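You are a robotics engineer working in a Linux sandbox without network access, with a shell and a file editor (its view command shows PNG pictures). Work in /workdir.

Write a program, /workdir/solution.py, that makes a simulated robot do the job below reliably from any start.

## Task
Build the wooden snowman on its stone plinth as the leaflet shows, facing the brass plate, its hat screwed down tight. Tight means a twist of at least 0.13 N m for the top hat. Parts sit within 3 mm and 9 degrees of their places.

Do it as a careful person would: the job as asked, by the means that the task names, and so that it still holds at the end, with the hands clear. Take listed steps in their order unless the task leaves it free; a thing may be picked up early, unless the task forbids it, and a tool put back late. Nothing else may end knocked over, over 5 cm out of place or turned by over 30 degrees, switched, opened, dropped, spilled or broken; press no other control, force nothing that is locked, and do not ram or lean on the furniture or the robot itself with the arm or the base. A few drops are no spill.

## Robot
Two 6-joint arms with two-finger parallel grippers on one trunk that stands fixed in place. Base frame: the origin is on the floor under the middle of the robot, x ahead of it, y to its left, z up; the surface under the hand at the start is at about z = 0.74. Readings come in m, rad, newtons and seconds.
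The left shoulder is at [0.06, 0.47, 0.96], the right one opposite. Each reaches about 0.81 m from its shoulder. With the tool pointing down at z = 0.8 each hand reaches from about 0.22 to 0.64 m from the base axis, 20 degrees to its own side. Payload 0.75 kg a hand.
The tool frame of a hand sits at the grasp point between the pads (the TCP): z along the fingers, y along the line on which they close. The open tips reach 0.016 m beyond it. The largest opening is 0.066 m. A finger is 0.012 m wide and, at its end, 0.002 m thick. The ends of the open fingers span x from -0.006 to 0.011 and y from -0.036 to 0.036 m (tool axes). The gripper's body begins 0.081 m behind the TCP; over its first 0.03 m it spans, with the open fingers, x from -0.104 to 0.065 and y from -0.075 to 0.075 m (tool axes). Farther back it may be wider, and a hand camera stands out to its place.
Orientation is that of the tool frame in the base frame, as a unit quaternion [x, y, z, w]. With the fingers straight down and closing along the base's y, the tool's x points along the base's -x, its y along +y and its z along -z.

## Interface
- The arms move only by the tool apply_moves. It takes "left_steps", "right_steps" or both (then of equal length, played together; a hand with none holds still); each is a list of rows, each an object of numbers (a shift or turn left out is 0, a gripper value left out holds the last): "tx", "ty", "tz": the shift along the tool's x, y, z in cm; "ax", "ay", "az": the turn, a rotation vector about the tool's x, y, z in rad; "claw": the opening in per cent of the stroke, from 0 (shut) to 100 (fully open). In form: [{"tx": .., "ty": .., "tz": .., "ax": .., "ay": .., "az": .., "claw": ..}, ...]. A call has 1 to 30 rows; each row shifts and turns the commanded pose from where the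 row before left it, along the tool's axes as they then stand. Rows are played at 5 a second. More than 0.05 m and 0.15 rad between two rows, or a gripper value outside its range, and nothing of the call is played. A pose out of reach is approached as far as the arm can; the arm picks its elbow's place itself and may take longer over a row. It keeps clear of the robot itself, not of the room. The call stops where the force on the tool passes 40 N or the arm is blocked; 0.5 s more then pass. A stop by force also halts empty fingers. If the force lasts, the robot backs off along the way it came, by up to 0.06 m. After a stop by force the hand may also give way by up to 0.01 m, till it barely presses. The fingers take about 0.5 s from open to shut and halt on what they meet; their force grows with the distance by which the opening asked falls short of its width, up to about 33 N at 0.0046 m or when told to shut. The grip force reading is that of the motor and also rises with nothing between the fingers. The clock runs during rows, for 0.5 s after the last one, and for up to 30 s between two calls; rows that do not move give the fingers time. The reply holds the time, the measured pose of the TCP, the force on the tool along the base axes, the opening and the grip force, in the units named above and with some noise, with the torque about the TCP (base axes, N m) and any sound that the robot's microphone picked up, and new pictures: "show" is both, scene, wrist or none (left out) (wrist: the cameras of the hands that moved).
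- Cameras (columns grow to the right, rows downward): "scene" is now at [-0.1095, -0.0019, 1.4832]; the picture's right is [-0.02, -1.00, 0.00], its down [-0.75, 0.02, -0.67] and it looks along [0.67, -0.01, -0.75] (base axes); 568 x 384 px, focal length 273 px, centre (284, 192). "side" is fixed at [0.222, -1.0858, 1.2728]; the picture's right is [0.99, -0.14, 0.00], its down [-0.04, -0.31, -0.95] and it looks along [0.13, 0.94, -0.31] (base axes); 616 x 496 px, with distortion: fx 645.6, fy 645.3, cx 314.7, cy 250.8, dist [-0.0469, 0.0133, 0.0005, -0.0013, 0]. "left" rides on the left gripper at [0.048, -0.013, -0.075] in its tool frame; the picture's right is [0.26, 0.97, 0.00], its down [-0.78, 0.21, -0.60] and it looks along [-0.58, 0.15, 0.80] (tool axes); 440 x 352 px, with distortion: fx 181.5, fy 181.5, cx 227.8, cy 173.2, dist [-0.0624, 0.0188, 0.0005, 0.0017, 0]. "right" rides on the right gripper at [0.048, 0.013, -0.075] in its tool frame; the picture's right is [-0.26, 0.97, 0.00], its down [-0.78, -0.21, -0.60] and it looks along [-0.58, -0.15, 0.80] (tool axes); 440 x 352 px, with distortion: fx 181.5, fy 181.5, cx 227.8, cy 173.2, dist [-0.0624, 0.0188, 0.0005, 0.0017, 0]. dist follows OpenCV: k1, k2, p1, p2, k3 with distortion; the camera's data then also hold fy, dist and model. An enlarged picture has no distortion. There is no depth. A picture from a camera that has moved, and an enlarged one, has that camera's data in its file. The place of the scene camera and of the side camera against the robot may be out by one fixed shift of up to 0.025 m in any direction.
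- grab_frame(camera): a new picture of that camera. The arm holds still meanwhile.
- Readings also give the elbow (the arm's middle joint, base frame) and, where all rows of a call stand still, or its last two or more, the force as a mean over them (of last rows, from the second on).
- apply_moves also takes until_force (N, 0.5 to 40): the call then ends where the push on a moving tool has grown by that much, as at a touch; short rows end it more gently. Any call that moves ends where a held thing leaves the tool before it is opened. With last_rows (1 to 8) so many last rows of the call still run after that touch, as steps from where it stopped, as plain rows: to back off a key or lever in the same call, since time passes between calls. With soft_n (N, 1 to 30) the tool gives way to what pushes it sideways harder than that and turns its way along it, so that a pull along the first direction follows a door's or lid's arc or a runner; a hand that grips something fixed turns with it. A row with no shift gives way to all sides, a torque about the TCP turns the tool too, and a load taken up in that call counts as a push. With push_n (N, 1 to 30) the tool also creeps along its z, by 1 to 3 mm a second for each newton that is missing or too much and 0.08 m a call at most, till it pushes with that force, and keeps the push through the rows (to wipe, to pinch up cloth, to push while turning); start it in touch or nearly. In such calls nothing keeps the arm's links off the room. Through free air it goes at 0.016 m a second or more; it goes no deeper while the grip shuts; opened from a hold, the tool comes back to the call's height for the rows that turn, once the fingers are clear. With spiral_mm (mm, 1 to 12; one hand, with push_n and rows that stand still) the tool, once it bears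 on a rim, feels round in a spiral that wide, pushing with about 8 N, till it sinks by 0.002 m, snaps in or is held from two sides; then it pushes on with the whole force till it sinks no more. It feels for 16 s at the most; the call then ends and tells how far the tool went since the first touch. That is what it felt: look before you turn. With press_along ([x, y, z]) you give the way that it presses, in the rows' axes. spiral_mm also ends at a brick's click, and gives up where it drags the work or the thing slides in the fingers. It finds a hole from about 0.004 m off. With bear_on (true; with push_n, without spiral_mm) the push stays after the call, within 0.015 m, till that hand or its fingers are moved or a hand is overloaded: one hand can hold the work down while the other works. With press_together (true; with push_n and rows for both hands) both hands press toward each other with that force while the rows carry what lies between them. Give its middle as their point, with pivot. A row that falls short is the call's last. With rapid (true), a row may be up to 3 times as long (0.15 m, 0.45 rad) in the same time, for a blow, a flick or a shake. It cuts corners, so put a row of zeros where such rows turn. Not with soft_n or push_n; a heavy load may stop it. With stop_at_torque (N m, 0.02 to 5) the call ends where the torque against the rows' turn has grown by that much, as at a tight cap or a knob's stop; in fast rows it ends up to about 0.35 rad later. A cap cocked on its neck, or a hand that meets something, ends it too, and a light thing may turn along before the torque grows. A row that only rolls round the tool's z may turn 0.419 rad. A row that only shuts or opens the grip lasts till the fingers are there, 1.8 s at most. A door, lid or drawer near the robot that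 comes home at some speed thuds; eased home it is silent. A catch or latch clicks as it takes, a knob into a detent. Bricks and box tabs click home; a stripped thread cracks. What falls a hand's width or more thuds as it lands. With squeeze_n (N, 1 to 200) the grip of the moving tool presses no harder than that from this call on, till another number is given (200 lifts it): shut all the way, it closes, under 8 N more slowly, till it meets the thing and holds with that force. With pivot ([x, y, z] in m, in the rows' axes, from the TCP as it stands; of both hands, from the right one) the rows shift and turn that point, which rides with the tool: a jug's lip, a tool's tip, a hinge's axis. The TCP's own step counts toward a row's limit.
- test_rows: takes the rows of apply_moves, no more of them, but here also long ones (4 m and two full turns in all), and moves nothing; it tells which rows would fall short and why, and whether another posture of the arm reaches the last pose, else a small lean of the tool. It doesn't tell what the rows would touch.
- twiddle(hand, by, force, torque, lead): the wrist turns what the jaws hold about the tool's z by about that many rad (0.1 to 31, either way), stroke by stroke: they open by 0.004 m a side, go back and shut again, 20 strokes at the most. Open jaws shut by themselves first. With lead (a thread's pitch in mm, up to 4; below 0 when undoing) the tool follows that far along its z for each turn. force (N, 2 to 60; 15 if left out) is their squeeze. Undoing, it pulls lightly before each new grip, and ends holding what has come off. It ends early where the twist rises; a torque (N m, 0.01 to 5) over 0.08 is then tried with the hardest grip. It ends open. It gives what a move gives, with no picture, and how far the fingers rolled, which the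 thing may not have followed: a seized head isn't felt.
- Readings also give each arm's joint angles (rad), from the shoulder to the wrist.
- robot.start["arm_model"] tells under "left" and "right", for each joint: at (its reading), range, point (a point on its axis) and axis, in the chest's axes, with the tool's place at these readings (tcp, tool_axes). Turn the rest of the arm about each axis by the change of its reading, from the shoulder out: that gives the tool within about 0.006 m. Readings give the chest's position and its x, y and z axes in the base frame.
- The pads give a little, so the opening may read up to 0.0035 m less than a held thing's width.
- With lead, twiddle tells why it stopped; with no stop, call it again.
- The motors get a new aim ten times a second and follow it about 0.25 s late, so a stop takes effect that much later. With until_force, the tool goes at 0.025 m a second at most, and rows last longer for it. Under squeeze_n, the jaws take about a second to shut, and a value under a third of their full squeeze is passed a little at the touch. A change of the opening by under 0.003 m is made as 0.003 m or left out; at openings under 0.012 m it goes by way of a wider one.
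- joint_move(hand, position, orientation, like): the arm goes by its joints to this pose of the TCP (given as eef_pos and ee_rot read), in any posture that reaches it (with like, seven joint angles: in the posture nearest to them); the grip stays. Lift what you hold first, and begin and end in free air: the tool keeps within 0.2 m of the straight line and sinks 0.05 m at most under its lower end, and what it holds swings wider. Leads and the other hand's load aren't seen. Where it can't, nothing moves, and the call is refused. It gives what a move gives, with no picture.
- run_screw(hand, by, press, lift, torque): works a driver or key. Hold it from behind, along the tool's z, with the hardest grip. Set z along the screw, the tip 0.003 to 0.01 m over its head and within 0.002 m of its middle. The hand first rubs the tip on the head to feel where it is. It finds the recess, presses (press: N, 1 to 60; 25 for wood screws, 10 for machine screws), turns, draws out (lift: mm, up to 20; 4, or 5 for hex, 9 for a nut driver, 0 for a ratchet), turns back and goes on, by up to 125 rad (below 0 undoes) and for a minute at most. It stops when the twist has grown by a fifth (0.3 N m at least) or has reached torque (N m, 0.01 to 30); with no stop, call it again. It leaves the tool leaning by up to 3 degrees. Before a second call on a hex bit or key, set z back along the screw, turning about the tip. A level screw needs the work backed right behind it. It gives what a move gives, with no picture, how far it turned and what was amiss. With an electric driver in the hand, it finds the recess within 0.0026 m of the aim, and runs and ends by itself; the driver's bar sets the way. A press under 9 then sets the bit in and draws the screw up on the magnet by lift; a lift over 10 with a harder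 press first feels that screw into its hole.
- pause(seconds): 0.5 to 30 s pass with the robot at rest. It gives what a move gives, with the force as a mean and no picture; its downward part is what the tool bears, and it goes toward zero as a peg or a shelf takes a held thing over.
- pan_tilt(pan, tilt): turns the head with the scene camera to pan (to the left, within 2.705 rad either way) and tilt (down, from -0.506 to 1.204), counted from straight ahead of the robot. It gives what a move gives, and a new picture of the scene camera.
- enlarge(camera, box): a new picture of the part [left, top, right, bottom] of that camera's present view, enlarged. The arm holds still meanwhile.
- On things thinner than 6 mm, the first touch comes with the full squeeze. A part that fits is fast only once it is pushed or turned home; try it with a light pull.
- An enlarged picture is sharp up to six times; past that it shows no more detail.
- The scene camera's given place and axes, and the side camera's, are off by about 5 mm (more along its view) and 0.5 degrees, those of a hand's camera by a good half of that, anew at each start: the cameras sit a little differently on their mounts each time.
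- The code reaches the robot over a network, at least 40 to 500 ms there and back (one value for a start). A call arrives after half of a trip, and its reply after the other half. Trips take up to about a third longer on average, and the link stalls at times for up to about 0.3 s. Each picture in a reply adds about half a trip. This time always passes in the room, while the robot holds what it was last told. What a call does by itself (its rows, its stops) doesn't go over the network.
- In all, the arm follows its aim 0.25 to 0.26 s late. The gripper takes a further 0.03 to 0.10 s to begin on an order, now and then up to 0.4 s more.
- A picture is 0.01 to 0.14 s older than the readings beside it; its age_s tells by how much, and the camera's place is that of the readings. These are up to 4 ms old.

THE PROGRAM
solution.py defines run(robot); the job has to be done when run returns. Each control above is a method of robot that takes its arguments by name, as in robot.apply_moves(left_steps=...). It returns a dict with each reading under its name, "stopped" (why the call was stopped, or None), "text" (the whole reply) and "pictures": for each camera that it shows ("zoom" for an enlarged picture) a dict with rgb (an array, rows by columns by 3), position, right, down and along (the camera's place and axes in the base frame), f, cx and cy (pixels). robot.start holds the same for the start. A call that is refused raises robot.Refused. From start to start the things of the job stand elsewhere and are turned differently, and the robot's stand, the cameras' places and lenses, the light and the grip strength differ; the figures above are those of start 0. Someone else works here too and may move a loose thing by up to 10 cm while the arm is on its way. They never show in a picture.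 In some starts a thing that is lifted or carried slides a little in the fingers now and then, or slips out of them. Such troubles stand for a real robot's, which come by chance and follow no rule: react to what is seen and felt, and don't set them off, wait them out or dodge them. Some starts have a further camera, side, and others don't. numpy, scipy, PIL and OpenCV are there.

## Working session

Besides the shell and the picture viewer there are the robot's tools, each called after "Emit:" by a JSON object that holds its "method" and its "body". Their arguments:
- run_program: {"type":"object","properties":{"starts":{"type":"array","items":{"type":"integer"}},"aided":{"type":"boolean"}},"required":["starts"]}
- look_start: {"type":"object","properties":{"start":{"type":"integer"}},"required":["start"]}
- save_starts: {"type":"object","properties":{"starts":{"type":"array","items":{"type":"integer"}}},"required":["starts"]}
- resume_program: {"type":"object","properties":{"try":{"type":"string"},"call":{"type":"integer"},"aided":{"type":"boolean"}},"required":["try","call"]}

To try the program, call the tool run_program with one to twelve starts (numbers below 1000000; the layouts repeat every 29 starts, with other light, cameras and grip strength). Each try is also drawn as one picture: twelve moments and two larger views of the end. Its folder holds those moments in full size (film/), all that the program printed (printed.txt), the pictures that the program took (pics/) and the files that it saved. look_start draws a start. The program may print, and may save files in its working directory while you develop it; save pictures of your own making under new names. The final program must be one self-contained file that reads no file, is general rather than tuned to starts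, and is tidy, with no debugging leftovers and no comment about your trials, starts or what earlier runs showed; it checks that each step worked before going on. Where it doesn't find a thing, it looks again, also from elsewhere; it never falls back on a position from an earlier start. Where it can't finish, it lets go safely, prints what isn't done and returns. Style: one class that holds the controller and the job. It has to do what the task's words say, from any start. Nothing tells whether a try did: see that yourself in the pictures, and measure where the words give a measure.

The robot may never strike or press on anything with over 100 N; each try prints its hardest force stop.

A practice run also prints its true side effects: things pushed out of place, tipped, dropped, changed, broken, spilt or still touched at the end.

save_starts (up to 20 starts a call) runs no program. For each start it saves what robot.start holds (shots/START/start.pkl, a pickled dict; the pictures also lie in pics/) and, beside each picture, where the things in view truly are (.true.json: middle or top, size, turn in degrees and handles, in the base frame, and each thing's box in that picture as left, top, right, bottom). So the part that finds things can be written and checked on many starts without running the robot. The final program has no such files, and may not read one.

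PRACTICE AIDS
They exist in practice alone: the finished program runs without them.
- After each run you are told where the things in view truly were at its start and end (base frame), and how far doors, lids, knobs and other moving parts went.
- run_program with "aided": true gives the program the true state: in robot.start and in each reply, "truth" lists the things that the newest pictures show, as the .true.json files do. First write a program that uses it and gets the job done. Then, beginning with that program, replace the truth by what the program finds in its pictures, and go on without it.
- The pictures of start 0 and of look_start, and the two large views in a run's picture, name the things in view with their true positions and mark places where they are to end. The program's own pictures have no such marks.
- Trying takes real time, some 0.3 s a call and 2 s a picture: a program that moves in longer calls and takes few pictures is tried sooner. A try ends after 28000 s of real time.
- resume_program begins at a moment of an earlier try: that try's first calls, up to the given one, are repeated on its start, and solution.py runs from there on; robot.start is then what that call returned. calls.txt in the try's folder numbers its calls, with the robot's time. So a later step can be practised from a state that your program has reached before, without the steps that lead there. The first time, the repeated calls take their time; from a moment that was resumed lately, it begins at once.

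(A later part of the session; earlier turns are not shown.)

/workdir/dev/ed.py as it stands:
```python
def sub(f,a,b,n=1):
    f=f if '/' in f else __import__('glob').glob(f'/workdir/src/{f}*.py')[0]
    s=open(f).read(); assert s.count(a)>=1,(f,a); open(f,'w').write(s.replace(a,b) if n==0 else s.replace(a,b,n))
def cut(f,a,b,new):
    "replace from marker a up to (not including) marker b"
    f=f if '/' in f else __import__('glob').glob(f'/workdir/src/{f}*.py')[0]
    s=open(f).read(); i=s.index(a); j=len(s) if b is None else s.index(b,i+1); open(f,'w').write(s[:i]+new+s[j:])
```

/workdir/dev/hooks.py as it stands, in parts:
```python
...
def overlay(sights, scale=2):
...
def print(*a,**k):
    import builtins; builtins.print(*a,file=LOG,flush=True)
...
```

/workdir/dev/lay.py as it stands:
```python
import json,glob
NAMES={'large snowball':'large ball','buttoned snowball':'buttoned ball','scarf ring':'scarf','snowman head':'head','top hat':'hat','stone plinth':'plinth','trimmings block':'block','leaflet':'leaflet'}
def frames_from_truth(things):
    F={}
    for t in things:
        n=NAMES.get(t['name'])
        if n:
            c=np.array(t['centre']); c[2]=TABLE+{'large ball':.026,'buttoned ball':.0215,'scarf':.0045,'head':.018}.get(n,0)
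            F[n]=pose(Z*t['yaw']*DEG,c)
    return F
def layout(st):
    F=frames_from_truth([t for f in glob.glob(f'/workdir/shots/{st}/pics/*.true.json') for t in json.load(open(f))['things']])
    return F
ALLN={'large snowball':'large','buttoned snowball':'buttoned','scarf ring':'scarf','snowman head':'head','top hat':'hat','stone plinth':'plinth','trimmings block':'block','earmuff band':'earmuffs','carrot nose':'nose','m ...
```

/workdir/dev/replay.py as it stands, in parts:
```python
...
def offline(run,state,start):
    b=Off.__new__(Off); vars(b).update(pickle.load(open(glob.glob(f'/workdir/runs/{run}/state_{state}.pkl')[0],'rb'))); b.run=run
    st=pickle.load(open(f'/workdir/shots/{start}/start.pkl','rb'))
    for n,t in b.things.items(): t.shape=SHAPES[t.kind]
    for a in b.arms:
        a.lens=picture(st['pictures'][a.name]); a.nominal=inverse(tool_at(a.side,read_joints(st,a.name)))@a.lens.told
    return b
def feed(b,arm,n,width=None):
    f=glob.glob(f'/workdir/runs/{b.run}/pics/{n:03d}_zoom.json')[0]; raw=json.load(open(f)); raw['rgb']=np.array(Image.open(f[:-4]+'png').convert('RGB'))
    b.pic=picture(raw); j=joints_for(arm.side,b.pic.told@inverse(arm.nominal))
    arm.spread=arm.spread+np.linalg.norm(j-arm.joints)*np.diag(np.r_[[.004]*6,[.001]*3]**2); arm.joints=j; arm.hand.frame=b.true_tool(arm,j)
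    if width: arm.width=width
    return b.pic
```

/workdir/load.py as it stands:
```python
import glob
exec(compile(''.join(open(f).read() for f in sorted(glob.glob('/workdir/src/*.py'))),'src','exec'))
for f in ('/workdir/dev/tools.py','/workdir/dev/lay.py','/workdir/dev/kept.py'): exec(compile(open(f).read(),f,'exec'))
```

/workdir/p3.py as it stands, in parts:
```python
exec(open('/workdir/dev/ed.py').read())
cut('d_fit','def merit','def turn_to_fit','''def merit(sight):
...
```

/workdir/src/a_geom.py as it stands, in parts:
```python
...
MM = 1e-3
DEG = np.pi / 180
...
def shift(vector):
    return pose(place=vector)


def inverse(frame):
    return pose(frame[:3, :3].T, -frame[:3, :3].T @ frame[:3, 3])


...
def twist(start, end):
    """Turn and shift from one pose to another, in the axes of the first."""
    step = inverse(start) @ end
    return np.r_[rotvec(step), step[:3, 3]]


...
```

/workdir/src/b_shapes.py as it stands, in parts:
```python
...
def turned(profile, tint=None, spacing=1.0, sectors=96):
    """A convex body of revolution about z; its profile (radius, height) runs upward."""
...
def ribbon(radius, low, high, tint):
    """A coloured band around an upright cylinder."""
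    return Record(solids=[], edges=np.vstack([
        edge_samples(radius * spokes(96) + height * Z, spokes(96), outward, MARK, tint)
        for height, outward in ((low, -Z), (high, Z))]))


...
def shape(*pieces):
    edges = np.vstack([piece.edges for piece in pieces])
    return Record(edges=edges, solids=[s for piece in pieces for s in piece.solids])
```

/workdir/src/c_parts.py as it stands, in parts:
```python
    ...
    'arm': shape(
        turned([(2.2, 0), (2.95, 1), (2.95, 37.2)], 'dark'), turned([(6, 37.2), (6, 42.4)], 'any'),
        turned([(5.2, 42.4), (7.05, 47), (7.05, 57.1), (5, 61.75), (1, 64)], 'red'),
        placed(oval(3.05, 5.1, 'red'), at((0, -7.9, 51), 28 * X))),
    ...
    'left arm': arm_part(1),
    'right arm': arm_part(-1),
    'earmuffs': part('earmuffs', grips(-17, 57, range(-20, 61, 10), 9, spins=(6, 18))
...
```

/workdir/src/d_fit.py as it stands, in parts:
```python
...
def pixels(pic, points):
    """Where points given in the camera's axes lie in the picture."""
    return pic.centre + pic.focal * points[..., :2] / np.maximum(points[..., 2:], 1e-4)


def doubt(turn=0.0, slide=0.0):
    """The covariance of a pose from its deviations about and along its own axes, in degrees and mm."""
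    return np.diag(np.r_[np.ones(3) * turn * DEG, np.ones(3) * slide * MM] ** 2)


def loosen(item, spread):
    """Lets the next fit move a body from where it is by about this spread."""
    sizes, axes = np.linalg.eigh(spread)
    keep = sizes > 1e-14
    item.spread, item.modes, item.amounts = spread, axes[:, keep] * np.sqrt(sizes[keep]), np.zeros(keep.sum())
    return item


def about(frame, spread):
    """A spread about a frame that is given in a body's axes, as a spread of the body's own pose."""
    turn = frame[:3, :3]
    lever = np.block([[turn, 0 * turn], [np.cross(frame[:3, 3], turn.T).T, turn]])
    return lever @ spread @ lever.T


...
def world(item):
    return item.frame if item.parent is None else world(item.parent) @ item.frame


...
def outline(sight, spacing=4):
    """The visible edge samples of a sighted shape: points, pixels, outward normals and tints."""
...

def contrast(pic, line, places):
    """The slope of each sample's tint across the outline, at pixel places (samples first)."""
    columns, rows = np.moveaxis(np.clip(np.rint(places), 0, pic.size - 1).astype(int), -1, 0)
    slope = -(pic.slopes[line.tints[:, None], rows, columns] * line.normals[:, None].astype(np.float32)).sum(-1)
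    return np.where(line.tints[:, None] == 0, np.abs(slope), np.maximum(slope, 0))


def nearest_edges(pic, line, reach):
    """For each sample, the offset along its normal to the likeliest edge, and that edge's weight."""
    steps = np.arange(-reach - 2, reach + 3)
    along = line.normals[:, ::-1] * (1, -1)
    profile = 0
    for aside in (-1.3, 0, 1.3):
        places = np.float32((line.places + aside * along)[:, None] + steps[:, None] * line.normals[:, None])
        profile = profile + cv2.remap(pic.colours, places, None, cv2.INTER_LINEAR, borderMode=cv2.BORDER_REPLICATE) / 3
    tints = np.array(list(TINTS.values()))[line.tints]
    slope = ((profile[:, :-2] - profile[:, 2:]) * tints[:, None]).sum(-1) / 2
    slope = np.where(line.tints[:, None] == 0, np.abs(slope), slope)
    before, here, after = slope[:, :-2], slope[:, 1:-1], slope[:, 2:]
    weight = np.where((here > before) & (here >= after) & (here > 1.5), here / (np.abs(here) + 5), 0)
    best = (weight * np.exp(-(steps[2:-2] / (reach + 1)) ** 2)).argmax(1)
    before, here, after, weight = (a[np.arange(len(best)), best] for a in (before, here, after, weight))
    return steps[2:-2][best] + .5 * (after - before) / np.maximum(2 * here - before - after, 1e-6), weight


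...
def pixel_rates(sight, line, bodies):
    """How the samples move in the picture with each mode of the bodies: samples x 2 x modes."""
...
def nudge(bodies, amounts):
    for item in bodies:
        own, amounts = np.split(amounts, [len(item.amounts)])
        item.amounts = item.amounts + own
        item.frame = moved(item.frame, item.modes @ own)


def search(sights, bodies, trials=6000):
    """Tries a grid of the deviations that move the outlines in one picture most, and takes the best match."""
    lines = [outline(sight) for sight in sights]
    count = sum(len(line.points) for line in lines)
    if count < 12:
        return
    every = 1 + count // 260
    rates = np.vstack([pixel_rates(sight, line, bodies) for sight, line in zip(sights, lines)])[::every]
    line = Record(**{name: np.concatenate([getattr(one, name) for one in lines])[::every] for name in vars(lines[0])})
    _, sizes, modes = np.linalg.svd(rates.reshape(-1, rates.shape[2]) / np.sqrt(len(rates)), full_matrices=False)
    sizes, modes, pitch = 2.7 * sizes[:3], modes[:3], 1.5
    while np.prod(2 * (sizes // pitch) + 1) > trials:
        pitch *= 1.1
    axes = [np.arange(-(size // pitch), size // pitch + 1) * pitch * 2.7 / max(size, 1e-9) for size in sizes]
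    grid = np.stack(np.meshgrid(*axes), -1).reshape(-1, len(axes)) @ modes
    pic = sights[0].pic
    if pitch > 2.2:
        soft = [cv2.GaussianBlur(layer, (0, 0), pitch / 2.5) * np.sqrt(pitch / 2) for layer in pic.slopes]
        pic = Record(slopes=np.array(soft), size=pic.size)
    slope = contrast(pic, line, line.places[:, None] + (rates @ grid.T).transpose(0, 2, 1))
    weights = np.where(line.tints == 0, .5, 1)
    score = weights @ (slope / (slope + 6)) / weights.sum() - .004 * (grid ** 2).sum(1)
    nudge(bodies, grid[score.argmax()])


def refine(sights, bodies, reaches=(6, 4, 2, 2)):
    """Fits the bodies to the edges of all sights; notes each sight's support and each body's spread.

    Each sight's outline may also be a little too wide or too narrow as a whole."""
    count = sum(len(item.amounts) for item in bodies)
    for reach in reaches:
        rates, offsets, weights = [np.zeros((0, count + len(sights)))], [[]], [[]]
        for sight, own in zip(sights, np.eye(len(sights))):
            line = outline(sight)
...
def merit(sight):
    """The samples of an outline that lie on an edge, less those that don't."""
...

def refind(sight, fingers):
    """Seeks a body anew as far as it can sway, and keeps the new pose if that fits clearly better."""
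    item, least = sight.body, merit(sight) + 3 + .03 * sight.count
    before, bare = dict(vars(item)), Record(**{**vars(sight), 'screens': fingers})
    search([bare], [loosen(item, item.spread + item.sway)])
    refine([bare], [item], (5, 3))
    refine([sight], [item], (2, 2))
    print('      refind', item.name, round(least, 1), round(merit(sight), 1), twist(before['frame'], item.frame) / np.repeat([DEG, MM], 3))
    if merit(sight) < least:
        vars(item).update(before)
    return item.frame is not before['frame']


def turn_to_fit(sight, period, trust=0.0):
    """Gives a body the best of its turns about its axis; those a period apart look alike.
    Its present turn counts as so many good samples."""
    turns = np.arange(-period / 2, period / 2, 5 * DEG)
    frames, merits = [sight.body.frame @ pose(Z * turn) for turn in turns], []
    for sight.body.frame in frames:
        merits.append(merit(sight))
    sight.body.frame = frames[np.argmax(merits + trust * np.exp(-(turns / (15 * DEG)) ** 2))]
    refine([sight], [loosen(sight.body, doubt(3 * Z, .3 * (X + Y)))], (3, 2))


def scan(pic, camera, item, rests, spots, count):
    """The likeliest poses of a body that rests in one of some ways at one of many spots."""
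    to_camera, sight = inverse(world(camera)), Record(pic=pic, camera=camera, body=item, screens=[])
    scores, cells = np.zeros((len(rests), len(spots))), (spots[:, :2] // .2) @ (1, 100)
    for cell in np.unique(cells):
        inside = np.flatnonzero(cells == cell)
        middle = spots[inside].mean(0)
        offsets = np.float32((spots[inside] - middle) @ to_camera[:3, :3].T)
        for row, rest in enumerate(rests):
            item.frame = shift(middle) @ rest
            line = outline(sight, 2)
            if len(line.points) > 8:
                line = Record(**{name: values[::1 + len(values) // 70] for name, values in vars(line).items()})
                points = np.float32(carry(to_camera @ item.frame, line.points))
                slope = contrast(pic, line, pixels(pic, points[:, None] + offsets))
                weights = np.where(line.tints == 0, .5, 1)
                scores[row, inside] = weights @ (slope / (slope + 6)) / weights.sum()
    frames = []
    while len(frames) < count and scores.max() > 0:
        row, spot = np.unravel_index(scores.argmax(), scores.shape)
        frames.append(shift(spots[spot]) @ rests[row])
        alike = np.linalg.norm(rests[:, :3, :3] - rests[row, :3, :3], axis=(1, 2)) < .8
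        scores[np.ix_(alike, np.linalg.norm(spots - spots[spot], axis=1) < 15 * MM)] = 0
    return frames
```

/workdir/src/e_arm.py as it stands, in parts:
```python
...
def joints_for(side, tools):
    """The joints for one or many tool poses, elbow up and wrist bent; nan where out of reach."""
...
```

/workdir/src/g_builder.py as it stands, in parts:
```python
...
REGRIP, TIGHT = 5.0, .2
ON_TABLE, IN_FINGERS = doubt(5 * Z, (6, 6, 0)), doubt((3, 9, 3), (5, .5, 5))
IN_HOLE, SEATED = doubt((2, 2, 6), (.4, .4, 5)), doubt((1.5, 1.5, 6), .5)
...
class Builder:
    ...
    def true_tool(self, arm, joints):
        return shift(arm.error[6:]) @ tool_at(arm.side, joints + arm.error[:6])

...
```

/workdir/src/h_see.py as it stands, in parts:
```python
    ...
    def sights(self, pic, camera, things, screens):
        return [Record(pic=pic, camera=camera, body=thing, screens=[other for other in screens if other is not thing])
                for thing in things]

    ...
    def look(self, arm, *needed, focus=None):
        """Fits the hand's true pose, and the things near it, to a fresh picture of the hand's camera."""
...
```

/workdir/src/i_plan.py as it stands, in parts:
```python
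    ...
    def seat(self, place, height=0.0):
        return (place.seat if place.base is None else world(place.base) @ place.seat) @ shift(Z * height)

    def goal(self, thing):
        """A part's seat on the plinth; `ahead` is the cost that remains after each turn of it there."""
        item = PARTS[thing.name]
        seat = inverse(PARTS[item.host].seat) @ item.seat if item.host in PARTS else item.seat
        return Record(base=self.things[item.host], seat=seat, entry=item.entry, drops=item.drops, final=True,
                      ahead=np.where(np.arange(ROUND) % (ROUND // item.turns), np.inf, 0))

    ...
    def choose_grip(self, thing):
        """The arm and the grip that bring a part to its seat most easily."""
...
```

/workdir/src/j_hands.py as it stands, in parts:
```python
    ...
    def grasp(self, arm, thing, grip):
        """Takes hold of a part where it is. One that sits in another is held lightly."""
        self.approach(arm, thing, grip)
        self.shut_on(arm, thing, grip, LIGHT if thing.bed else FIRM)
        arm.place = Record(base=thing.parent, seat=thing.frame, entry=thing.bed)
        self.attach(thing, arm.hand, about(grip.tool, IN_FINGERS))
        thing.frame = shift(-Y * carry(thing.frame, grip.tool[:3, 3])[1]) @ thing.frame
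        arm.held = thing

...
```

```bash
cd /workdir; python3 - <<'EOF'
exec(open('/workdir/dev/ed.py').read())
sub('/workdir/dev/replay.py',"    f=glob.glob(f'/workdir/runs/{b.run}/pics/{n:03d}_zoom.json')[0];","""    E=[int(l.split()[0]) for l in open(f'/workdir/runs/{b.run}/calls.txt') if l.split()[3]=='enlarge']
    f=sorted(glob.glob(f'/workdir/runs/{b.run}/pics/*_zoom.json'),key=lambda x:int(os.path.basename(x).split('_')[0]))[E.index(n)];""")
EOF
cat > t20.py <<'EOF'
exec(open('load.py').read()); exec(open('dev/replay.py').read())
b=offline('034_start3','left_arm_c380',3); th=b.things['right arm']; arm=b.arms[0]
_,grip=b.choose_grip(th)
for n in (391,392,394,396):
    feed(b,arm,n,.028); b.look(arm,th)
feed(b,arm,399,.013)
arm.hand.frame=arm.hand.frame; 
th.frame=inverse(grip.tool); th.frame=inverse(b.true_tool(arm,joints_for(arm.side,b.pic.told@inverse(arm.nominal))))@shift(Z*4.5e-3)@world(th) if 0 else inverse(grip.tool)@shift(Z*0)
th.parent=arm.hand; th.sway=about(grip.tool,IN_FINGERS); th.spread=th.sway/16; th.bed=0; arm.held=th
place=b.goal(th); first=None; k=0
for n in [399,401,403,405,407,410,412,414]+list(range(417,485,3))[:-1]+[484]:
    t=time.time()
    try: feed(b,arm,n)
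    except ValueError: continue
    try: b.look(arm,th)
    except Trouble as e: print(e)
    s=[x for x in b.last if x.body is th]
    print(n,round(b.pic.focal),'hand',twist(grip.tool,inverse(th.frame))/np.repeat([DEG,MM],3),'seat',twist(b.seat(place),world(th))/np.repeat([DEG,MM],3) if n>410 else '',s and (s[0].count,round(s[0].support,2)),round(time.time()-t,2))
    cv2.imwrite(f'/tmp/o{n}.jpg',overlay(b.last))
EOF
python3 t20.py 2>&1 | grep -v -E "refind (nose|scarf|earm|large|tree)" | cut -c1-170
```

```text
PLAN right arm 1.092531897025799 left 30.000000000000004 0.014
      refind plinth -2.0 7.8 [ 0.    0.    0.21 -2.94 -4.16  0.  ]
      refind broom 2.8 7.0 [-0.15 -0.82 -0.02 -0.05  0.01  0.01]
      refind right arm 37.0 31.3 [ 0.78 -0.28  0.03  0.35  0.91 -0.11]
399 172 hand [ 0.07  0.51 -0.04  0.55 -0.    0.1 ] seat  (47, np.float64(0.91)) 0.14
      refind right arm 34.1 32.3 [ 0.58  0.3   0.02 -0.07  0.9  -0.27]
401 172 hand [ 0.23  0.68 -0.12  0.58 -0.01 -0.07] seat  (47, np.float64(0.87)) 0.14
      refind right arm 42.0 40.6 [-0.75  0.49  0.11 -0.3  -0.28 -0.17]
403 172 hand [ 0.22  0.16 -0.1   0.69 -0.02 -0.06] seat  (56, np.float64(0.98)) 0.12
      refind right arm 41.8 37.8 [-4.87  1.97  0.22 -1.56 -3.9  -0.21]
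405 172 hand [ 0.26  0.62 -0.11  0.61 -0.02 -0.12] seat  (54, np.float64(0.93)) 0.1
      refind right arm 49.6 45.4 [ 0.51 -0.28  0.08  0.15  0.38  0.03]
407 172 hand [ 0.33  1.45 -0.16  0.47 -0.02 -0.07] seat  (56, np.float64(0.98)) 0.15
      refind right arm 40.4 36.2 [ 0.36 -0.1   0.08  0.    0.3  -0.02]
410 172 hand [ 0.36  1.81 -0.16  0.38 -0.03 -0.04] seat  (55, np.float64(0.87)) 0.33
      refind right arm 11.0 35.6 [ 4.16 -1.45 -0.1   0.43  2.21 -0.62]
      refind right arm 11.0 35.6 [ 4.16 -1.45 -0.1   0.43  2.21 -0.62]
412 172 hand [ 0.96  5.94 -0.61 -2.1   0.09  0.46] seat [ 5.17 -1.96  0.61  0.2  -0.8  56.03] (53, np.float64(0.87)) 0.67
      refind right arm 35.2 30.8 [-1.92  1.01  0.01 -0.69 -1.33 -0.28]
414 172 hand [ 0.97  6.19 -0.68 -2.24  0.16  0.71] seat [-0.37 -0.31  0.38  1.51 -0.26 28.84] (54, np.float64(0.74)) 0.28
      refind right arm 37.5 16.7 [-5.74  2.2   0.93 -1.69 -5.06  0.31]
417 514 hand [ 0.36  6.95 -1.33 -2.53  0.24  0.97] seat [-0.41 -0.83 -0.19  1.06 -0.59 21.28] (121, np.float64(0.67)) 0.34
      refind right arm 47.1 45.5 [ 1.03 -0.09 -0.64  0.51  1.6  -0.91]
420 510 hand [ 0.18  7.03 -1.77 -2.5   0.29  0.63] seat [-0.19 -0.28  0.32  0.74 -0.76 17.31] (117, np.float64(0.66)) 0.5
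      refind right arm 46.1 35.9 [-5.46  2.28  0.32 -1.16 -3.35 -1.23]
423 514 hand [-0.03  7.14 -2.3  -2.45  0.32  0.44] seat [ 0.45 -0.42 -0.18  1.49  0.38 16.27] (121, np.float64(0.66)) 0.31
      refind right arm 55.6 49.9 [ 0.85 -0.17 -0.53  0.12  0.44  0.24]
426 516 hand [-0.09  7.09 -2.36 -2.41  0.34  0.33] seat [ 0.64  0.07  0.19 -1.19  0.1  14.72] (122, np.float64(0.75)) 0.27
      refind right arm 50.5 46.2 [-0.23  0.24  0.38 -0.03  0.02 -0.25]
      refind right arm 50.5 46.2 [-0.23  0.24  0.38 -0.03  0.02 -0.25]
429 515 hand [-0.08  7.08 -2.37 -2.38  0.35  0.25] seat [ 0.59  0.07 -0.19  0.38  1.14 14.01] (114, np.float64(0.69)) 0.89
      refind right arm 54.0 48.4 [ 0.58 -0.19 -0.25  0.05  0.    0.51]
432 516 hand [-0.23  7.17 -2.3  -2.38  0.36  0.2 ] seat [ 0.93 -0.34  0.13 -0.2   2.   11.55] (117, np.float64(0.73)) 0.26
      refind right arm 41.9 44.5 [-9.32  3.3   0.58 -2.53 -7.59  0.55]
435 514 hand [-1.5  -2.9  -1.25 -0.3   0.02 -1.06] seat [-8.19  2.72  0.67 -1.5  -2.46 11.49] (130, np.float64(0.68)) 0.27
      refind right arm 54.5 51.0 [-4.87  1.59  0.46 -1.2  -3.56 -0.37]
438 511 hand [-1.45 -2.86 -1.16 -0.09 -0.   -0.95] seat [-7.1   2.47  0.88 -0.05  1.73 10.65] (122, np.float64(0.79)) 0.62
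      refind right arm 50.2 44.0 [ 0.05 -0.13  0.17  0.13  0.24 -0.13]
441 509 hand [-1.44 -2.7  -1.05  0.   -0.03 -1.03] seat [-8.96  3.11  0.25 -1.56 -6.33 18.51] (128, np.float64(0.69)) 0.31
      refind right arm 59.3 53.1 [-0.07 -0.08  0.17 -0.01 -0.13  0.08]
444 514 hand [-1.42 -2.61 -0.94 -0.   -0.05 -1.  ] seat [-8.39  3.21  0.81 -2.57 -6.66 18.25] (130, np.float64(0.77)) 0.28
      refind right arm 55.3 49.4 [-0.01 -0.11  0.13 -0.   -0.12  0.09]
447 511 hand [-1.39 -2.62 -0.88 -0.01 -0.05 -0.95] seat [-8.3   2.58  0.99 -1.76 -7.63 16.13] (127, np.float64(0.74)) 0.26
      refind right arm 58.9 50.6 [-0.55  0.12  0.16 -0.12 -0.39 -0.03]
450 515 hand [-1.35 -2.59 -0.85 -0.03 -0.06 -0.89] seat [-8.35  2.92  1.06 -1.95 -7.06 14.63] (131, np.float64(0.78)) 0.27
      refind right arm 62.7 53.4 [-1.16  0.42  0.23 -0.25 -0.63 -0.22]
453 512 hand [-1.24 -2.7  -0.83 -0.04 -0.07 -0.87] seat [-7.68  2.68  1.36 -1.35 -5.17 10.31] (131, np.float64(0.79)) 0.45
      refind right arm 59.4 56.3 [-1.56  0.76  0.17 -0.5  -1.08 -0.13]
456 516 hand [-0.95 -3.11 -0.96 -0.04 -0.06 -0.74] seat [-8.1   3.16  1.26 -1.16 -4.56 10.04] (133, np.float64(0.75)) 0.26
      refind right arm 44.1 61.4 [-9.35  3.74  0.44 -3.08 -7.89  0.98]
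459 514 hand [ -1.59 -13.53  -0.13   2.07  -0.22  -0.83] seat [-16.73   6.56   2.16  -3.    -9.04  11.35] (134, np.float64(0.75)) 0.27
      refind right arm 71.8 71.9 [-1.06  0.4   0.42  0.44  1.11 -1.15]
462 514 hand [ -1.39 -15.14   0.63   4.17  -0.73  -3.73] seat [-19.33   7.6    2.22  -5.17 -14.86  17.88] (133, np.float64(0.85)) 0.28
      refind right arm 75.3 67.3 [-0.71  0.29 -0.    0.24  0.58 -0.58]
465 513 hand [ -1.48 -15.54   0.81   4.69  -0.98  -4.38] seat [-19.1    6.98   2.37  -4.09 -11.58  17.24] (128, np.float64(0.87)) 0.25
      refind right arm 44.1 67.4 [-0.39  0.49  0.11  0.17  1.13 -1.01]
468 509 hand [ -1.04 -16.06  -0.03   4.58  -1.04  -5.76] seat [-19.02   7.57   2.11  -2.74 -10.81  13.71] (136, np.float64(0.83)) 0.44
      refind right arm 78.9 70.7 [-0.31  0.1  -0.06  0.09  0.24 -0.24]
471 514 hand [ -1.08 -16.23  -0.07   4.84  -1.07  -5.99] seat [-18.83   7.29   1.91  -4.78 -11.21  12.45] (132, np.float64(0.87)) 0.4
      refind right arm 75.5 67.4 [-0.31  0.15 -0.09  0.1   0.26 -0.25]
474 513 hand [ -1.13 -16.33  -0.1    4.97  -1.12  -6.16] seat [-18.47   6.81   2.17  -3.04  -8.89  12.75] (135, np.float64(0.87)) 0.55
      refind right arm 75.3 66.5 [-0.12  0.04 -0.03  0.04  0.08 -0.09]
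477 514 hand [ -1.17 -16.35  -0.1    5.01  -1.14  -6.2 ] seat [-18.26   6.64   2.01  -3.81  -9.26   7.38] (129, np.float64(0.87)) 0.22
      refind right arm 51.2 69.0 [-3.4   1.67 -0.15 -1.21 -2.75 -0.08]
480 513 hand [ -1.44 -20.16  -0.45   5.91  -1.07  -5.92] seat [-20.94   8.23   1.56  -4.78  -9.53   7.4 ] (138, np.float64(0.85)) 0.23
      refind right arm 38.3 83.4 [-6.67  3.3   0.39 -2.87 -6.19  0.41]
484 514 hand [ -1.79 -26.98  -0.84   5.88  -0.81  -3.84] seat [-27.52  11.65   0.93  -8.64 -18.23   2.73] (141, np.float64(0.89)) 0.25
```

```bash
cd /workdir; python3 - <<'EOF'
import cv2,numpy as np
ims=[]
for n in (417,426,435,462):
    im=cv2.imread(f'/tmp/o{n}.jpg'); ims.append(cv2.resize(im[230:704,260:540],None,fx=1.7,fy=1.7,interpolation=cv2.INTER_CUBIC))
top=np.hstack(ims)
ims=[]
for n in (407,410,412,414):
    im=cv2.imread(f'/tmp/o{n}.jpg'); ims.append(cv2.resize(im[130:360,395:535],None,fx=3.4,fy=3.4,interpolation=cv2.INTER_CUBIC))
cv2.imwrite('m.png',np.vstack([top,np.hstack(ims)]))
EOF
```

```text
(no output)
```

View /workdir/m.png

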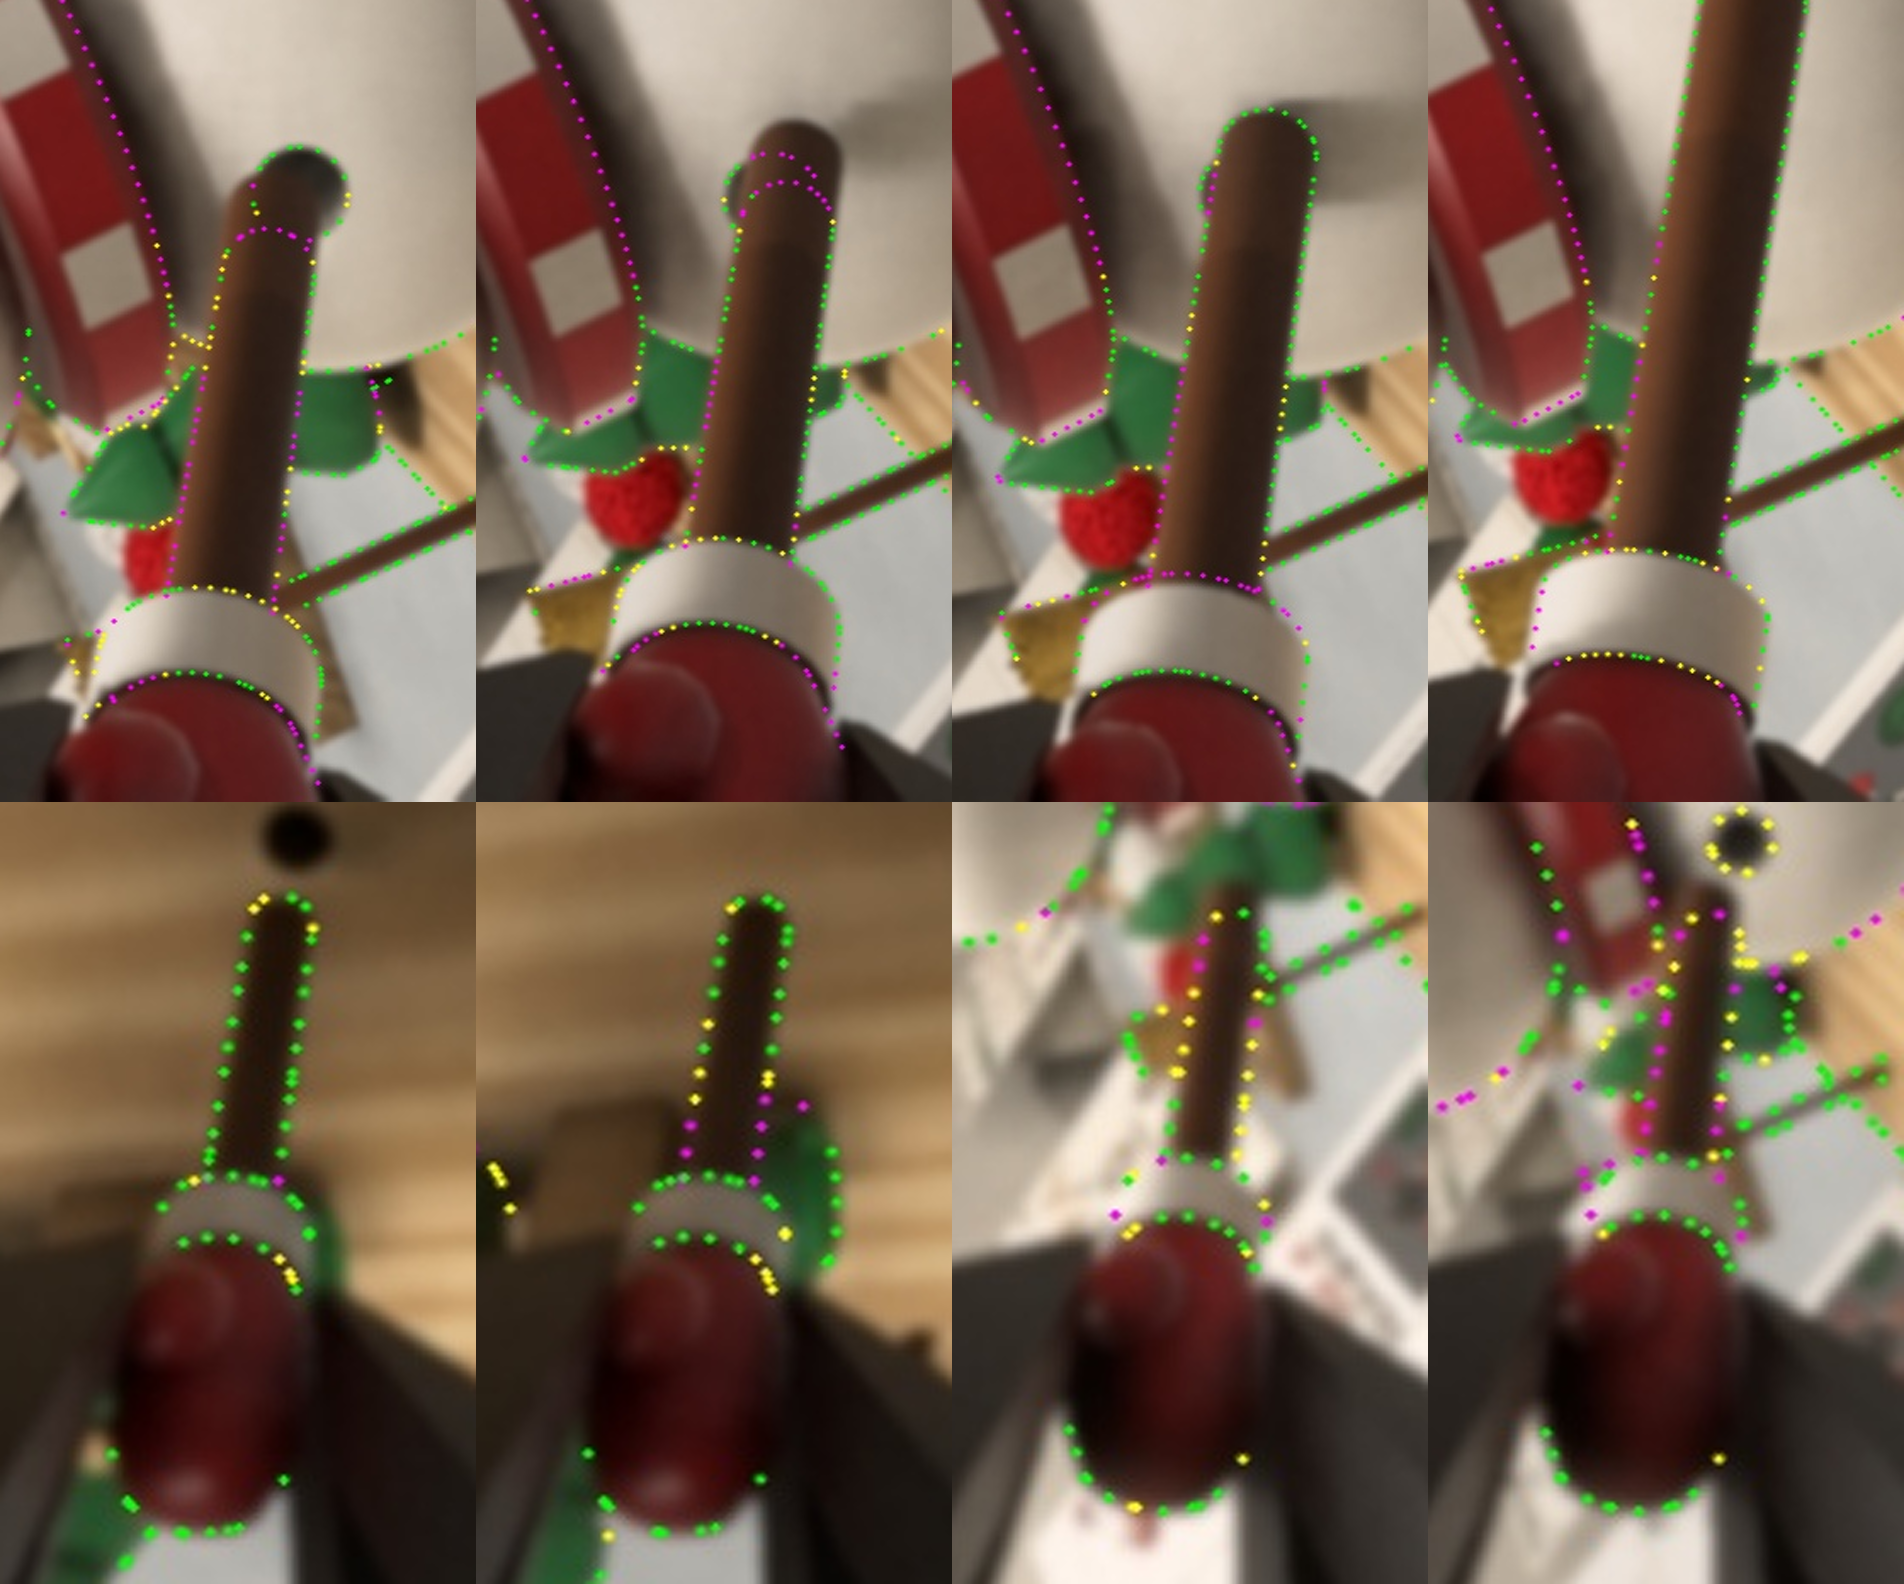

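```bash
cd /workdir; grep -E "^(steer|=====)" runs/034_start3/log.txt | awk '/=====/{p=($2!="right" && $2!="nose")} p' | sed -E 's/ +/ /g' | cut -c1-75 | awk '/=====/{printf "\n%s\n",$0;next}{printf "%s;",$0}' | sed -E 's/steer //g; s/\[ ?-?[0-9.]+ -?[0-9.]+ -?[0-9.]+ /[/g; s/\[ ?-?0\. -?0\. ?\]//g' | cut -c1-900
```

```text
===== large ball c 27 t 
166.5 [-0.44 -0.29 164.34]  -107.9;163.5 [0.27 1.84 162.7 ]  -107.9;162.0 [0.6 -1.67 162.7 ]  -107.9;161.0 [0.25 -0. 159.98]  -108.0;140.0 [0.51 -0.39 140.81]  -108.0;137.0 [0.13 -0.17 138.41]  -108.0;97.4 [0.08 0.12 98.55]  -107.8;57.5 [0.05 -0.29 58.71]  -107.8;23.0 [0.25 -0.48 24.21]  -107.7;
===== buttoned ball c 80 t 
114.5 [0.1 0.88 114.64]  -107.6;111.5 [-0.33 0.72 112.08]  -107.5;110.0 [-0.08 -0.31 109.45]  -107.6;88.0 [-0.27 0.51 88.27]  -107.6;85.0 [0.09 0.57 84.91]  -107.6;43.9 [0.02 0.42 44.62]  -107.6;3.6 [-0.04 -0.12 4.23]  -107.7;-1.0 [0.14 0.25 0.11]  -107.8;
===== scarf c 128 t 
71.5 [-0. -0.02 72.78]  -108.0;68.5 [-0.74 -0.3 68.76]  -108.0;67.0 [-0.05 0.58 66.57]  -107.9;45.0 [0.25 -0.13 45.33]  -107.9;42.0 [0.09 -0.36 41.99]  -107.9;1.0 [-0.07 0.06 1.9 ]  -107.9;-1.0 [-0.22 0.17 0.2 ]  -108.0;
===== head c 175 t 
62.5 [-0.56 -0.27 61.62]  -107.8;59.5 [-1.26 0.77 59.02]  -107.9;58.0 [-0.28 -0.35 57.57]  -107.8;36.0 [-0.71 0.31 37.15]  -107.8;33.0 [-0.37 -0.15 32.78]  -107.8;-1.0 [-0.56 -0.35 0.72]  -107.7;
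===== left arm c 318 t 
21.0 [-0.62 1.23 20.33]  0.5;18.0 [0.63 0.49 17.38]  0.3;16.5 [-0.46 -1.08 16.71]  0.3;15.5 [1.2 -0.37 15.49]  0.2;15.0 [0.08 0.14 14.3 ]  0.2;10.0 [-0.03 -0.16 10.85]  0.5;7.0 [-0.05 -0.07 7.55]  0.9;0.2 [0.18 0.42 1.11]  0.5;-1.0 [0. 0.21 -0.3 ]  0.1;
===== earmuffs c 498 t 
26.5 [0.24 -1.14 26.28]  -107.8;23.5 [0.65 0.44 22.85]  -107.8;22.0 [1.05 0.05 20.71]  -107.8;21.0 [0.36 0.81 20.53]  -107.8;-0.0 [-0.37 0.27 1.65]  -107.8;-1.0 [-0.34 0.36 0.37]  -107.8;
===== hat c 558 t 
22.5 [0.51 -0.92 23.37]  -107.7;19.5 [0.11 -1.44 19.99]  -107.7;18.0 [0.32 -0.74 18.18]  -107.7;17.0 [0.62 0.2 17.65]  -107.7;16.5 [-0.09 -0.07 17.01]  -107.7;11.5 [0.07 0.82 12.32]  -107.7;8.5 [0.21 0.13 9.06]  -107.8;3.5 [-0.38 0.18 4.35]  -107.7;
===== tree c 691 t 
23.0 [-0.17 -1.16 23.61]  -107.6;20.0 [-0.55 0.88 20.4 ]  -107.7;18.5 [-1.32 0.02 17.25]  -107.7;17.5 [1.05 0.19 18.24]  -107.7;17.0 [-0.12 0.28 17.57]  -107.7;12.0 [-0.31 0.25 14.07]  -107.7;9.0 [-0.05 0.33 9.88]  -107.8;1.1 [0.35 0.63 1.46]  -107.7;-1.0 [0.36 0.37 -0.02]  -107.7;
===== broom c 756 t 
26.0 [-1.52 -1.46 26.45]  -107.7;23.0 [-0.23 -0.2 22.49]  -107.6;21.5 [-0.28 -0.76 20.75]  -107.6;20.5 [-0.3 -0.75 20.75]  -107.6;20.0 [0.28 0.27 20.19]  -107.6;15.0 [0.29 0.3 15.91]  -107.7;12.0 [0.16 -0.34 12.72]  -107.7;4.6 [-0.07 -0.12 6.01]  -107.6;-1.0 [1.12 1.08 1.39]  -107.7;-1.0 [0.67 0.51 0.85]  -107.7;-3.0 [2.04 2.59 -0.07]  -107.6;
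===== left arm c 836 t 
-1.0 [-1.29 -0.62 -0.52]  0.2;
===== left arm c 862 t 
-1.0 [1.22 1.12 0.16]  0.3;
```

```bash
cd /workdir; cat > p4.py <<'EOF'
exec(open('/workdir/dev/ed.py').read())
cut('d_fit','def search','def refine','''def guesses(sights, bodies, trials, count=1):
    """Tries a grid of the deviations that move the outlines in one picture most, and gives the best few."""
    lines = [outline(sight) for sight in sights]
    total = sum(len(line.points) for line in lines)
    if total < 12:
        return []
    every = 1 + total // 200
    rates = np.vstack([pixel_rates(sight, line, bodies) for sight, line in zip(sights, lines)])[::every]
    line = Record(**{name: np.concatenate([getattr(one, name) for one in lines])[::every] for name in vars(lines[0])})
    _, sizes, modes = np.linalg.svd(rates.reshape(-1, rates.shape[2]) / np.sqrt(len(rates)), full_matrices=False)
    sizes, modes, pitch = 2.7 * sizes[:3], modes[:3], 1.5
    while np.prod(2 * (sizes // pitch) + 1) > trials:
        pitch *= 1.1
    steps = np.stack(np.meshgrid(*[np.arange(-(size // pitch), size // pitch + 1) for size in sizes]), -1).reshape(-1, len(sizes))
    grid = (steps * pitch * 2.7 / np.maximum(sizes, 1e-9)) @ modes
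    pic = sights[0].pic
    if pitch > 2.2:
        soft = [cv2.GaussianBlur(layer, (0, 0), pitch / 2.5) * np.sqrt(pitch / 2) for layer in pic.slopes]
        pic = Record(slopes=np.array(soft), size=pic.size)
    score = agreement(pic, line, np.float32(line.places[:, :, None]) + np.float32(rates) @ np.float32(grid.T))
    score, best = score - .004 * (grid ** 2).sum(1), []
    while len(best) < count and score.max() > -1:
        best.append(grid[score.argmax()])
        score[np.abs(steps - steps[score.argmax()]).max(1) < 3] = -1
    return best


def search(sights, bodies, trials=6000):
    for amounts in guesses(sights, bodies, trials):
        nudge(bodies, amounts)


''')
cut('d_fit','def contrast','def nearest_edges','''def agreement(pic, line, places):
    """How well an outline lies on edges of its tints, for many trials of its pixel places (samples x 2 x trials)."""
    scores, weights = np.zeros(places.shape[2], np.float32), np.where(line.tints == 0, .5, 1)
    for tint in np.unique(line.tints):
        rows = line.tints == tint
        slope = cv2.remap(pic.slopes[tint], places[rows, 0], places[rows, 1], cv2.INTER_LINEAR, borderMode=cv2.BORDER_REPLICATE)
        slope = -(slope @ np.float32(line.normals[rows, :, None]))[..., 0]
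        slope = np.maximum(slope, 0) if tint else np.abs(slope)
        scores += weights[rows][0] * (slope / (slope + 6)).sum(0)
    return scores / weights.sum()


''')
sub('d_fit','''                slope = contrast(pic, line, pixels(pic, points[:, None] + offsets))
                weights = np.where(line.tints == 0, .5, 1)
                scores[row, inside] = weights @ (slope / (slope + 6)) / weights.sum()
''','''                scores[row, inside] = agreement(pic, line, np.float32(pixels(pic, points[:, None] + offsets)).swapaxes(1, 2))
''')
cut('d_fit','def refind','def turn_to_fit','''def refind(sight, fingers):
    """Seeks a body anew as far as it can sway, and takes a new pose if that fits clearly better."""
    item, best = sight.body, (merit(sight) + 2 + .03 * sight.count, dict(vars(sight.body)))
    start, wide, bare = item.frame, item.spread + item.sway, Record(**{**vars(sight), 'screens': fingers})
    notes = [round(best[0], 1)]
    for amounts in guesses([bare], [loosen(item, wide)], 15000, 3):
        item.frame = start
        nudge([loosen(item, wide)], amounts)
        refine([bare], [item], (4, 2))
        refine([sight], [item], (2,))
        best = max(best, (merit(sight), dict(vars(item))), key=lambda option: option[0])
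        notes.append((round(merit(sight), 1), twist(start, item.frame)[[0, 1, 3, 4, 5]] / [DEG, DEG, MM, MM, MM]))
    print('      refind', item.name, *notes)
    vars(item).update(best[1])


''')
sub('c_parts',"""turned([(6, 37.2), (6, 42.4)], 'any'),
        turned([(5.2, 42.4), (7.05, 47),""","""turned([(6, 37.2), (6, 42.4)], 'any'), ribbon(6, 37.2, 42.4, 'pale'),
        turned([(4.4, 40.4), (7.05, 47),""")
sub('g_b',"doubt((3, 9, 3), (5, .5, 5))","doubt((.7, 7, .7), (3.5, .2, 3.5))")
sub('j_h',"""        thing.frame = shift(-Y * carry""","""        thing.spread = thing.spread + about(grip.tool, doubt(1, .2))
        thing.frame = shift(-Y * carry""")
EOF
python3 p4.py; sed -i 's/th.spread=th.sway\/16/th.spread=th.sway\/16+about(grip.tool,doubt(1,.2))/' t20.py; python3 t20.py 2>&1 | grep -v -E "refind (nose|scarf|earm|large|tree|pl|br)" | sed -E 's/np.float[0-9]+//g; s/array//g; s/ +/ /g' | cut -c1-200 | sed -n '10,50p'
```

```text
 refind right arm 56.3 ((55.2), ([ 0.26, -0.15, -0.08, -0.13, 0.23])) ((35.0), ([-10.12, 5.14, -4.05, -8.31, 0.73])) ((54.3), ([ 0.24, -0.16, -0.07, -0.1 , 0.19]))
407 172 hand [ 0.4 0.88 0.01 1.43 -0.23 -1.57] seat (66, (0.94)) 0.17
 refind right arm 48.5 ((45.5), ([ 0.51, -0.22, -0.1 , -0.04, 0.3 ])) ((42.4), ([ 0.34, -0.14, -0.06, 0.07, 0.13])) ((43.1), ([ 0.4 , -0.16, -0.09, 0.05, 0.17]))
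410 172 hand [ 0.41 1.11 0.01 1.23 -0.23 -1.38] seat (69, (0.86)) 0.23
 refind right arm 6.8 ((38.6), ([-0.25, -0.03, -0.34, -0.91, -1.18])) ((38.3), ([ 1.63, -1.01, 0.35, 0.51, -1.03])) ((35.0), ([-4.34, 2.54, -2.32, -3.84, -1.51]))
 refind right arm 6.8 ((38.6), ([-0.25, -0.03, -0.34, -0.91, -1.18])) ((38.3), ([ 1.63, -1.01, 0.35, 0.51, -1.03])) ((35.0), ([-4.34, 2.54, -2.32, -3.84, -1.51]))
412 172 hand [ 0.28 0.95 0.11 -0.01 -0.24 -2.05] seat [ 0.45 -0.27 0.92 -0.26 -3.15 54.65] (68, (0.79)) 0.58
 refind right arm 44.4 ((39.8), ([ 0.07, -0.31, 0.28, 0.02, -0.02])) ((40.5), ([ 0.09, -0.32, 0.34, 0.16, -0.13])) ((28.3), ([-8.05, 4.82, -3.86, -6.18, 0.12]))
414 172 hand [ 0.17 1.33 0.18 -0.12 -0.25 -2.06] seat [-5.06 1.21 0.75 1.24 -2.5 27.51] (67, (0.75)) 0.25
 refind right arm 67.2 ((49.0), ([-1.72, 0.77, -0.52, -1.28, -0.09])) ((61.4), ([ 0.03, -0.03, -0. , -0.06, 0.07])) ((60.5), ([-0.2 , 0.08, -0.02, -0.07, -0.08]))
417 514 hand [ 0.03 0.87 0.27 -0.09 -0.25 -2.1 ] seat [-5.94 1.55 1.22 0.31 -3.54 19.77] (162, (0.66)) 0.51
 refind right arm 83.9 ((78.3), ([-0.19, 0.18, 0.08, 0.27, -0.42])) ((69.3), ([ 0.07, 0.1 , 0.2 , 0.62, -0.56])) ((78.5), ([-0.21, 0.18, 0.09, 0.31, -0.47]))
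420 510 hand [ 0.06 0.68 0.27 0. -0.23 -2.25] seat [-5.99 2.25 2.26 -0.12 -4. 15.96] (157, (0.73)) 0.32
 refind right arm 76.7 ((69.8), ([-0.24, 0.2 , 0.1 , 0.31, -0.49])) ((66.3), ([-0.08, 0.13, 0.2 , 0.56, -0.61])) ((69.6), ([-0.21, 0.17, 0.1 , 0.31, -0.46]))
423 514 hand [ 0.06 0.6 0.29 0.05 -0.24 -2.33] seat [-5.59 2.14 2.34 0.53 -3.07 14.99] (159, (0.67)) 0.33
 refind right arm 93.6 ((85.2), ([-0. , 0.03, 0. , 0.02, -0.03])) ((85.6), ([-0.03, 0.04, 0.02, 0.08, -0.11])) ((63.3), ([-1.51, 0.64, -0.48, -1.17, -0.02]))
426 516 hand [ 0.08 0.58 0.31 0.04 -0.23 -2.34] seat [-5.35 2.61 2.86 -2.23 -3.39 13.51] (163, (0.76)) 0.54
 refind right arm 86.8 ((79.6), ([-0.08, 0.07, 0.04, 0.11, -0.17])) ((79.4), ([-0.1 , 0.08, 0.05, 0.16, -0.23])) ((79.4), ([-0.11, 0.09, 0.06, 0.16, -0.25]))
429 515 hand [ 0.09 0.55 0.32 0.08 -0.23 -2.39] seat [-5.44 2.63 2.48 -0.68 -2.36 12.83] (155, (0.77)) 0.4
 refind right arm 63.4 ((83.6), ([-0.76, 0.03, -0.09, -0.92, 0.28])) ((84.4), ([-0.74, 0.02, -0.09, -0.92, 0.29])) ((83.5), ([-0.77, 0.03, -0.04, -0.81, 0.16]))
432 516 hand [-0.23 -0.03 0.5 0.12 -0.22 -2.14] seat [-5.83 2.32 2.79 -1.47 -2.29 10.71] (159, (0.76)) 0.37
 refind right arm 56.7 ((83.5), ([-3.53, 1.47, -1.33, -3.25, 0.5 ])) ((78.8), ([-3.12, 1.31, -1.2 , -2.93, 0.48])) ((83.2), ([-3.58, 1.49, -1.3 , -3.19, 0.41]))
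435 514 hand [-0.61 -3.96 0.75 0.7 -0.21 -1.72] seat [-9.08 3.4 3.02 -1.36 -2.37 11.23] (167, (0.75)) 0.3
 refind right arm 63.6 ((80.5), ([-4.06, 1.56, -1.44, -3.74, 0.49])) ((73.4), ([-3.21, 1.2 , -1.16, -3.04, 0.44])) ((82.0), ([-4.14, 1.59, -1.4 , -3.62, 0.35]))
438 511 hand [-1.2 -8.27 1.16 1.43 -0.3 -1.48] seat [-12.15 4.59 3.22 -1.22 -2.18 11.31] (163, (0.77)) 0.48
 refind right arm 70.1 ((81.4), ([ 0.71, -0.39, 0.36, 0.74, -0.1 ])) ((74.2), ([ 1. , -0.5 , 0.48, 1.06, -0.16])) ((81.4), ([ 0.68, -0.38, 0.36, 0.76, -0.13]))
441 509 hand [-1.18 -7.12 1.27 1.52 -0.41 -1.89] seat [-13.11 4.87 2.59 -2.24 -9.2 18.77] (172, (0.75)) 0.46
 refind right arm 101.0 ((92.3), ([-0.03, 0.03, 0.01, 0.06, -0.06])) ((80.6), ([ 0.55, -0.19, 0.22, 0.59, -0.11])) ((93.2), ([-0.06, 0.04, 0.03, 0.1 , -0.1 ]))
444 514 hand [-1.14 -7.15 1.31 1.55 -0.41 -1.96] seat [-12.58 5.08 3.14 -3.26 -9.58 18.38] (170, (0.81)) 0.36
 refind right arm 96.1 ((88.3), ([ 0.05, -0. , -0.02, -0.01, 0.03])) ((82.4), ([ 0.35, -0.12, 0.11, 0.32, -0.02])) ((88.4), ([ 0.02, 0.01, -0.01, 0.03, -0.01]))
447 511 hand [-1.09 -7.12 1.35 1.52 -0.4 -1.91] seat [-12.43 4.45 3.28 -2.43 -10.53 16.21] (167, (0.75)) 0.43
 refind right arm 101.1 ((95.5), ([ 0.03, 0.05, -0.01, 0.08, -0.05])) ((87.9), ([ 0.4 , -0.1 , 0.13, 0.45, -0.1 ])) ((95.5), ([-0. , 0.06, 0. , 0.11, -0.09]))
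450 515 hand [-1.04 -7.11 1.37 1.51 -0.39 -1.88] seat [-12.49 4.82 3.38 -2.63 -9.97 14.7 ] (165, (0.8)) 0.43
 refind right arm 94.2 ((91.7), ([-0.11, 0.21, -0.05, 0.19, -0.2 ])) ((85.0), ([ 0.2 , 0.08, 0.09, 0.52, -0.26])) ((93.2), ([-0.15, 0.22, -0.04, 0.2 , -0.23]))
453 512 hand [-0.99 -7.33 1.37 1.5 -0.39 -1.82] seat [-11.91 4.56 3.65 -2.07 -8.17 10.37] (166, (0.81)) 0.41
 refind right arm 54.1 ((93.4), ([-1.13, 1.18, -0.74, -0.34, -0.41])) ((93.6), ([-1.14, 1.18, -0.71, -0.25, -0.48])) ((93.6), ([-1.17, 1.19, -0.72, -0.29, -0.46]))
456 516 hand [-0.62 -9.18 1.11 2.19 -0.38 -2.43] seat [-13.58 5.87 3.43 -2.3 -8.08 9.94] (169, (0.82)) 0.41
 refind right arm 51.5 ((95.6), ([-4.32, 2.23, -1.96, -3.86, 0.31])) ((89.6), ([-3.97, 2.1 , -1.82, -3.52, 0.26])) ((78.2), ([-3.32, 1.82, -1.58, -2.96, 0.22]))
459 514 hand [ -0.89 -13.91 1. 2.54 -0.28 -1.4 ] seat [-16.91 7.19 3.7 -2.77 -8.8 10.79] (171, (0.84)) 0.49
 refind right arm 105.2 ((97.7), ([-0.13, 0.08, 0.03, 0.1 , -0.12])) ((90.3), ([ 0.17, -0.05, 0.15, 0.38, -0.13])) ((96.5), ([-0.19, 0.1 , 0.05, 0.15, -0.17]))
462 514 hand [ -0.89 -14.11 1. 2.68 -0.29 -1.55] seat [-18.15 7.71 3.01 -5.16 -15.58 19.28] (175, (0.82)) 0.34
```

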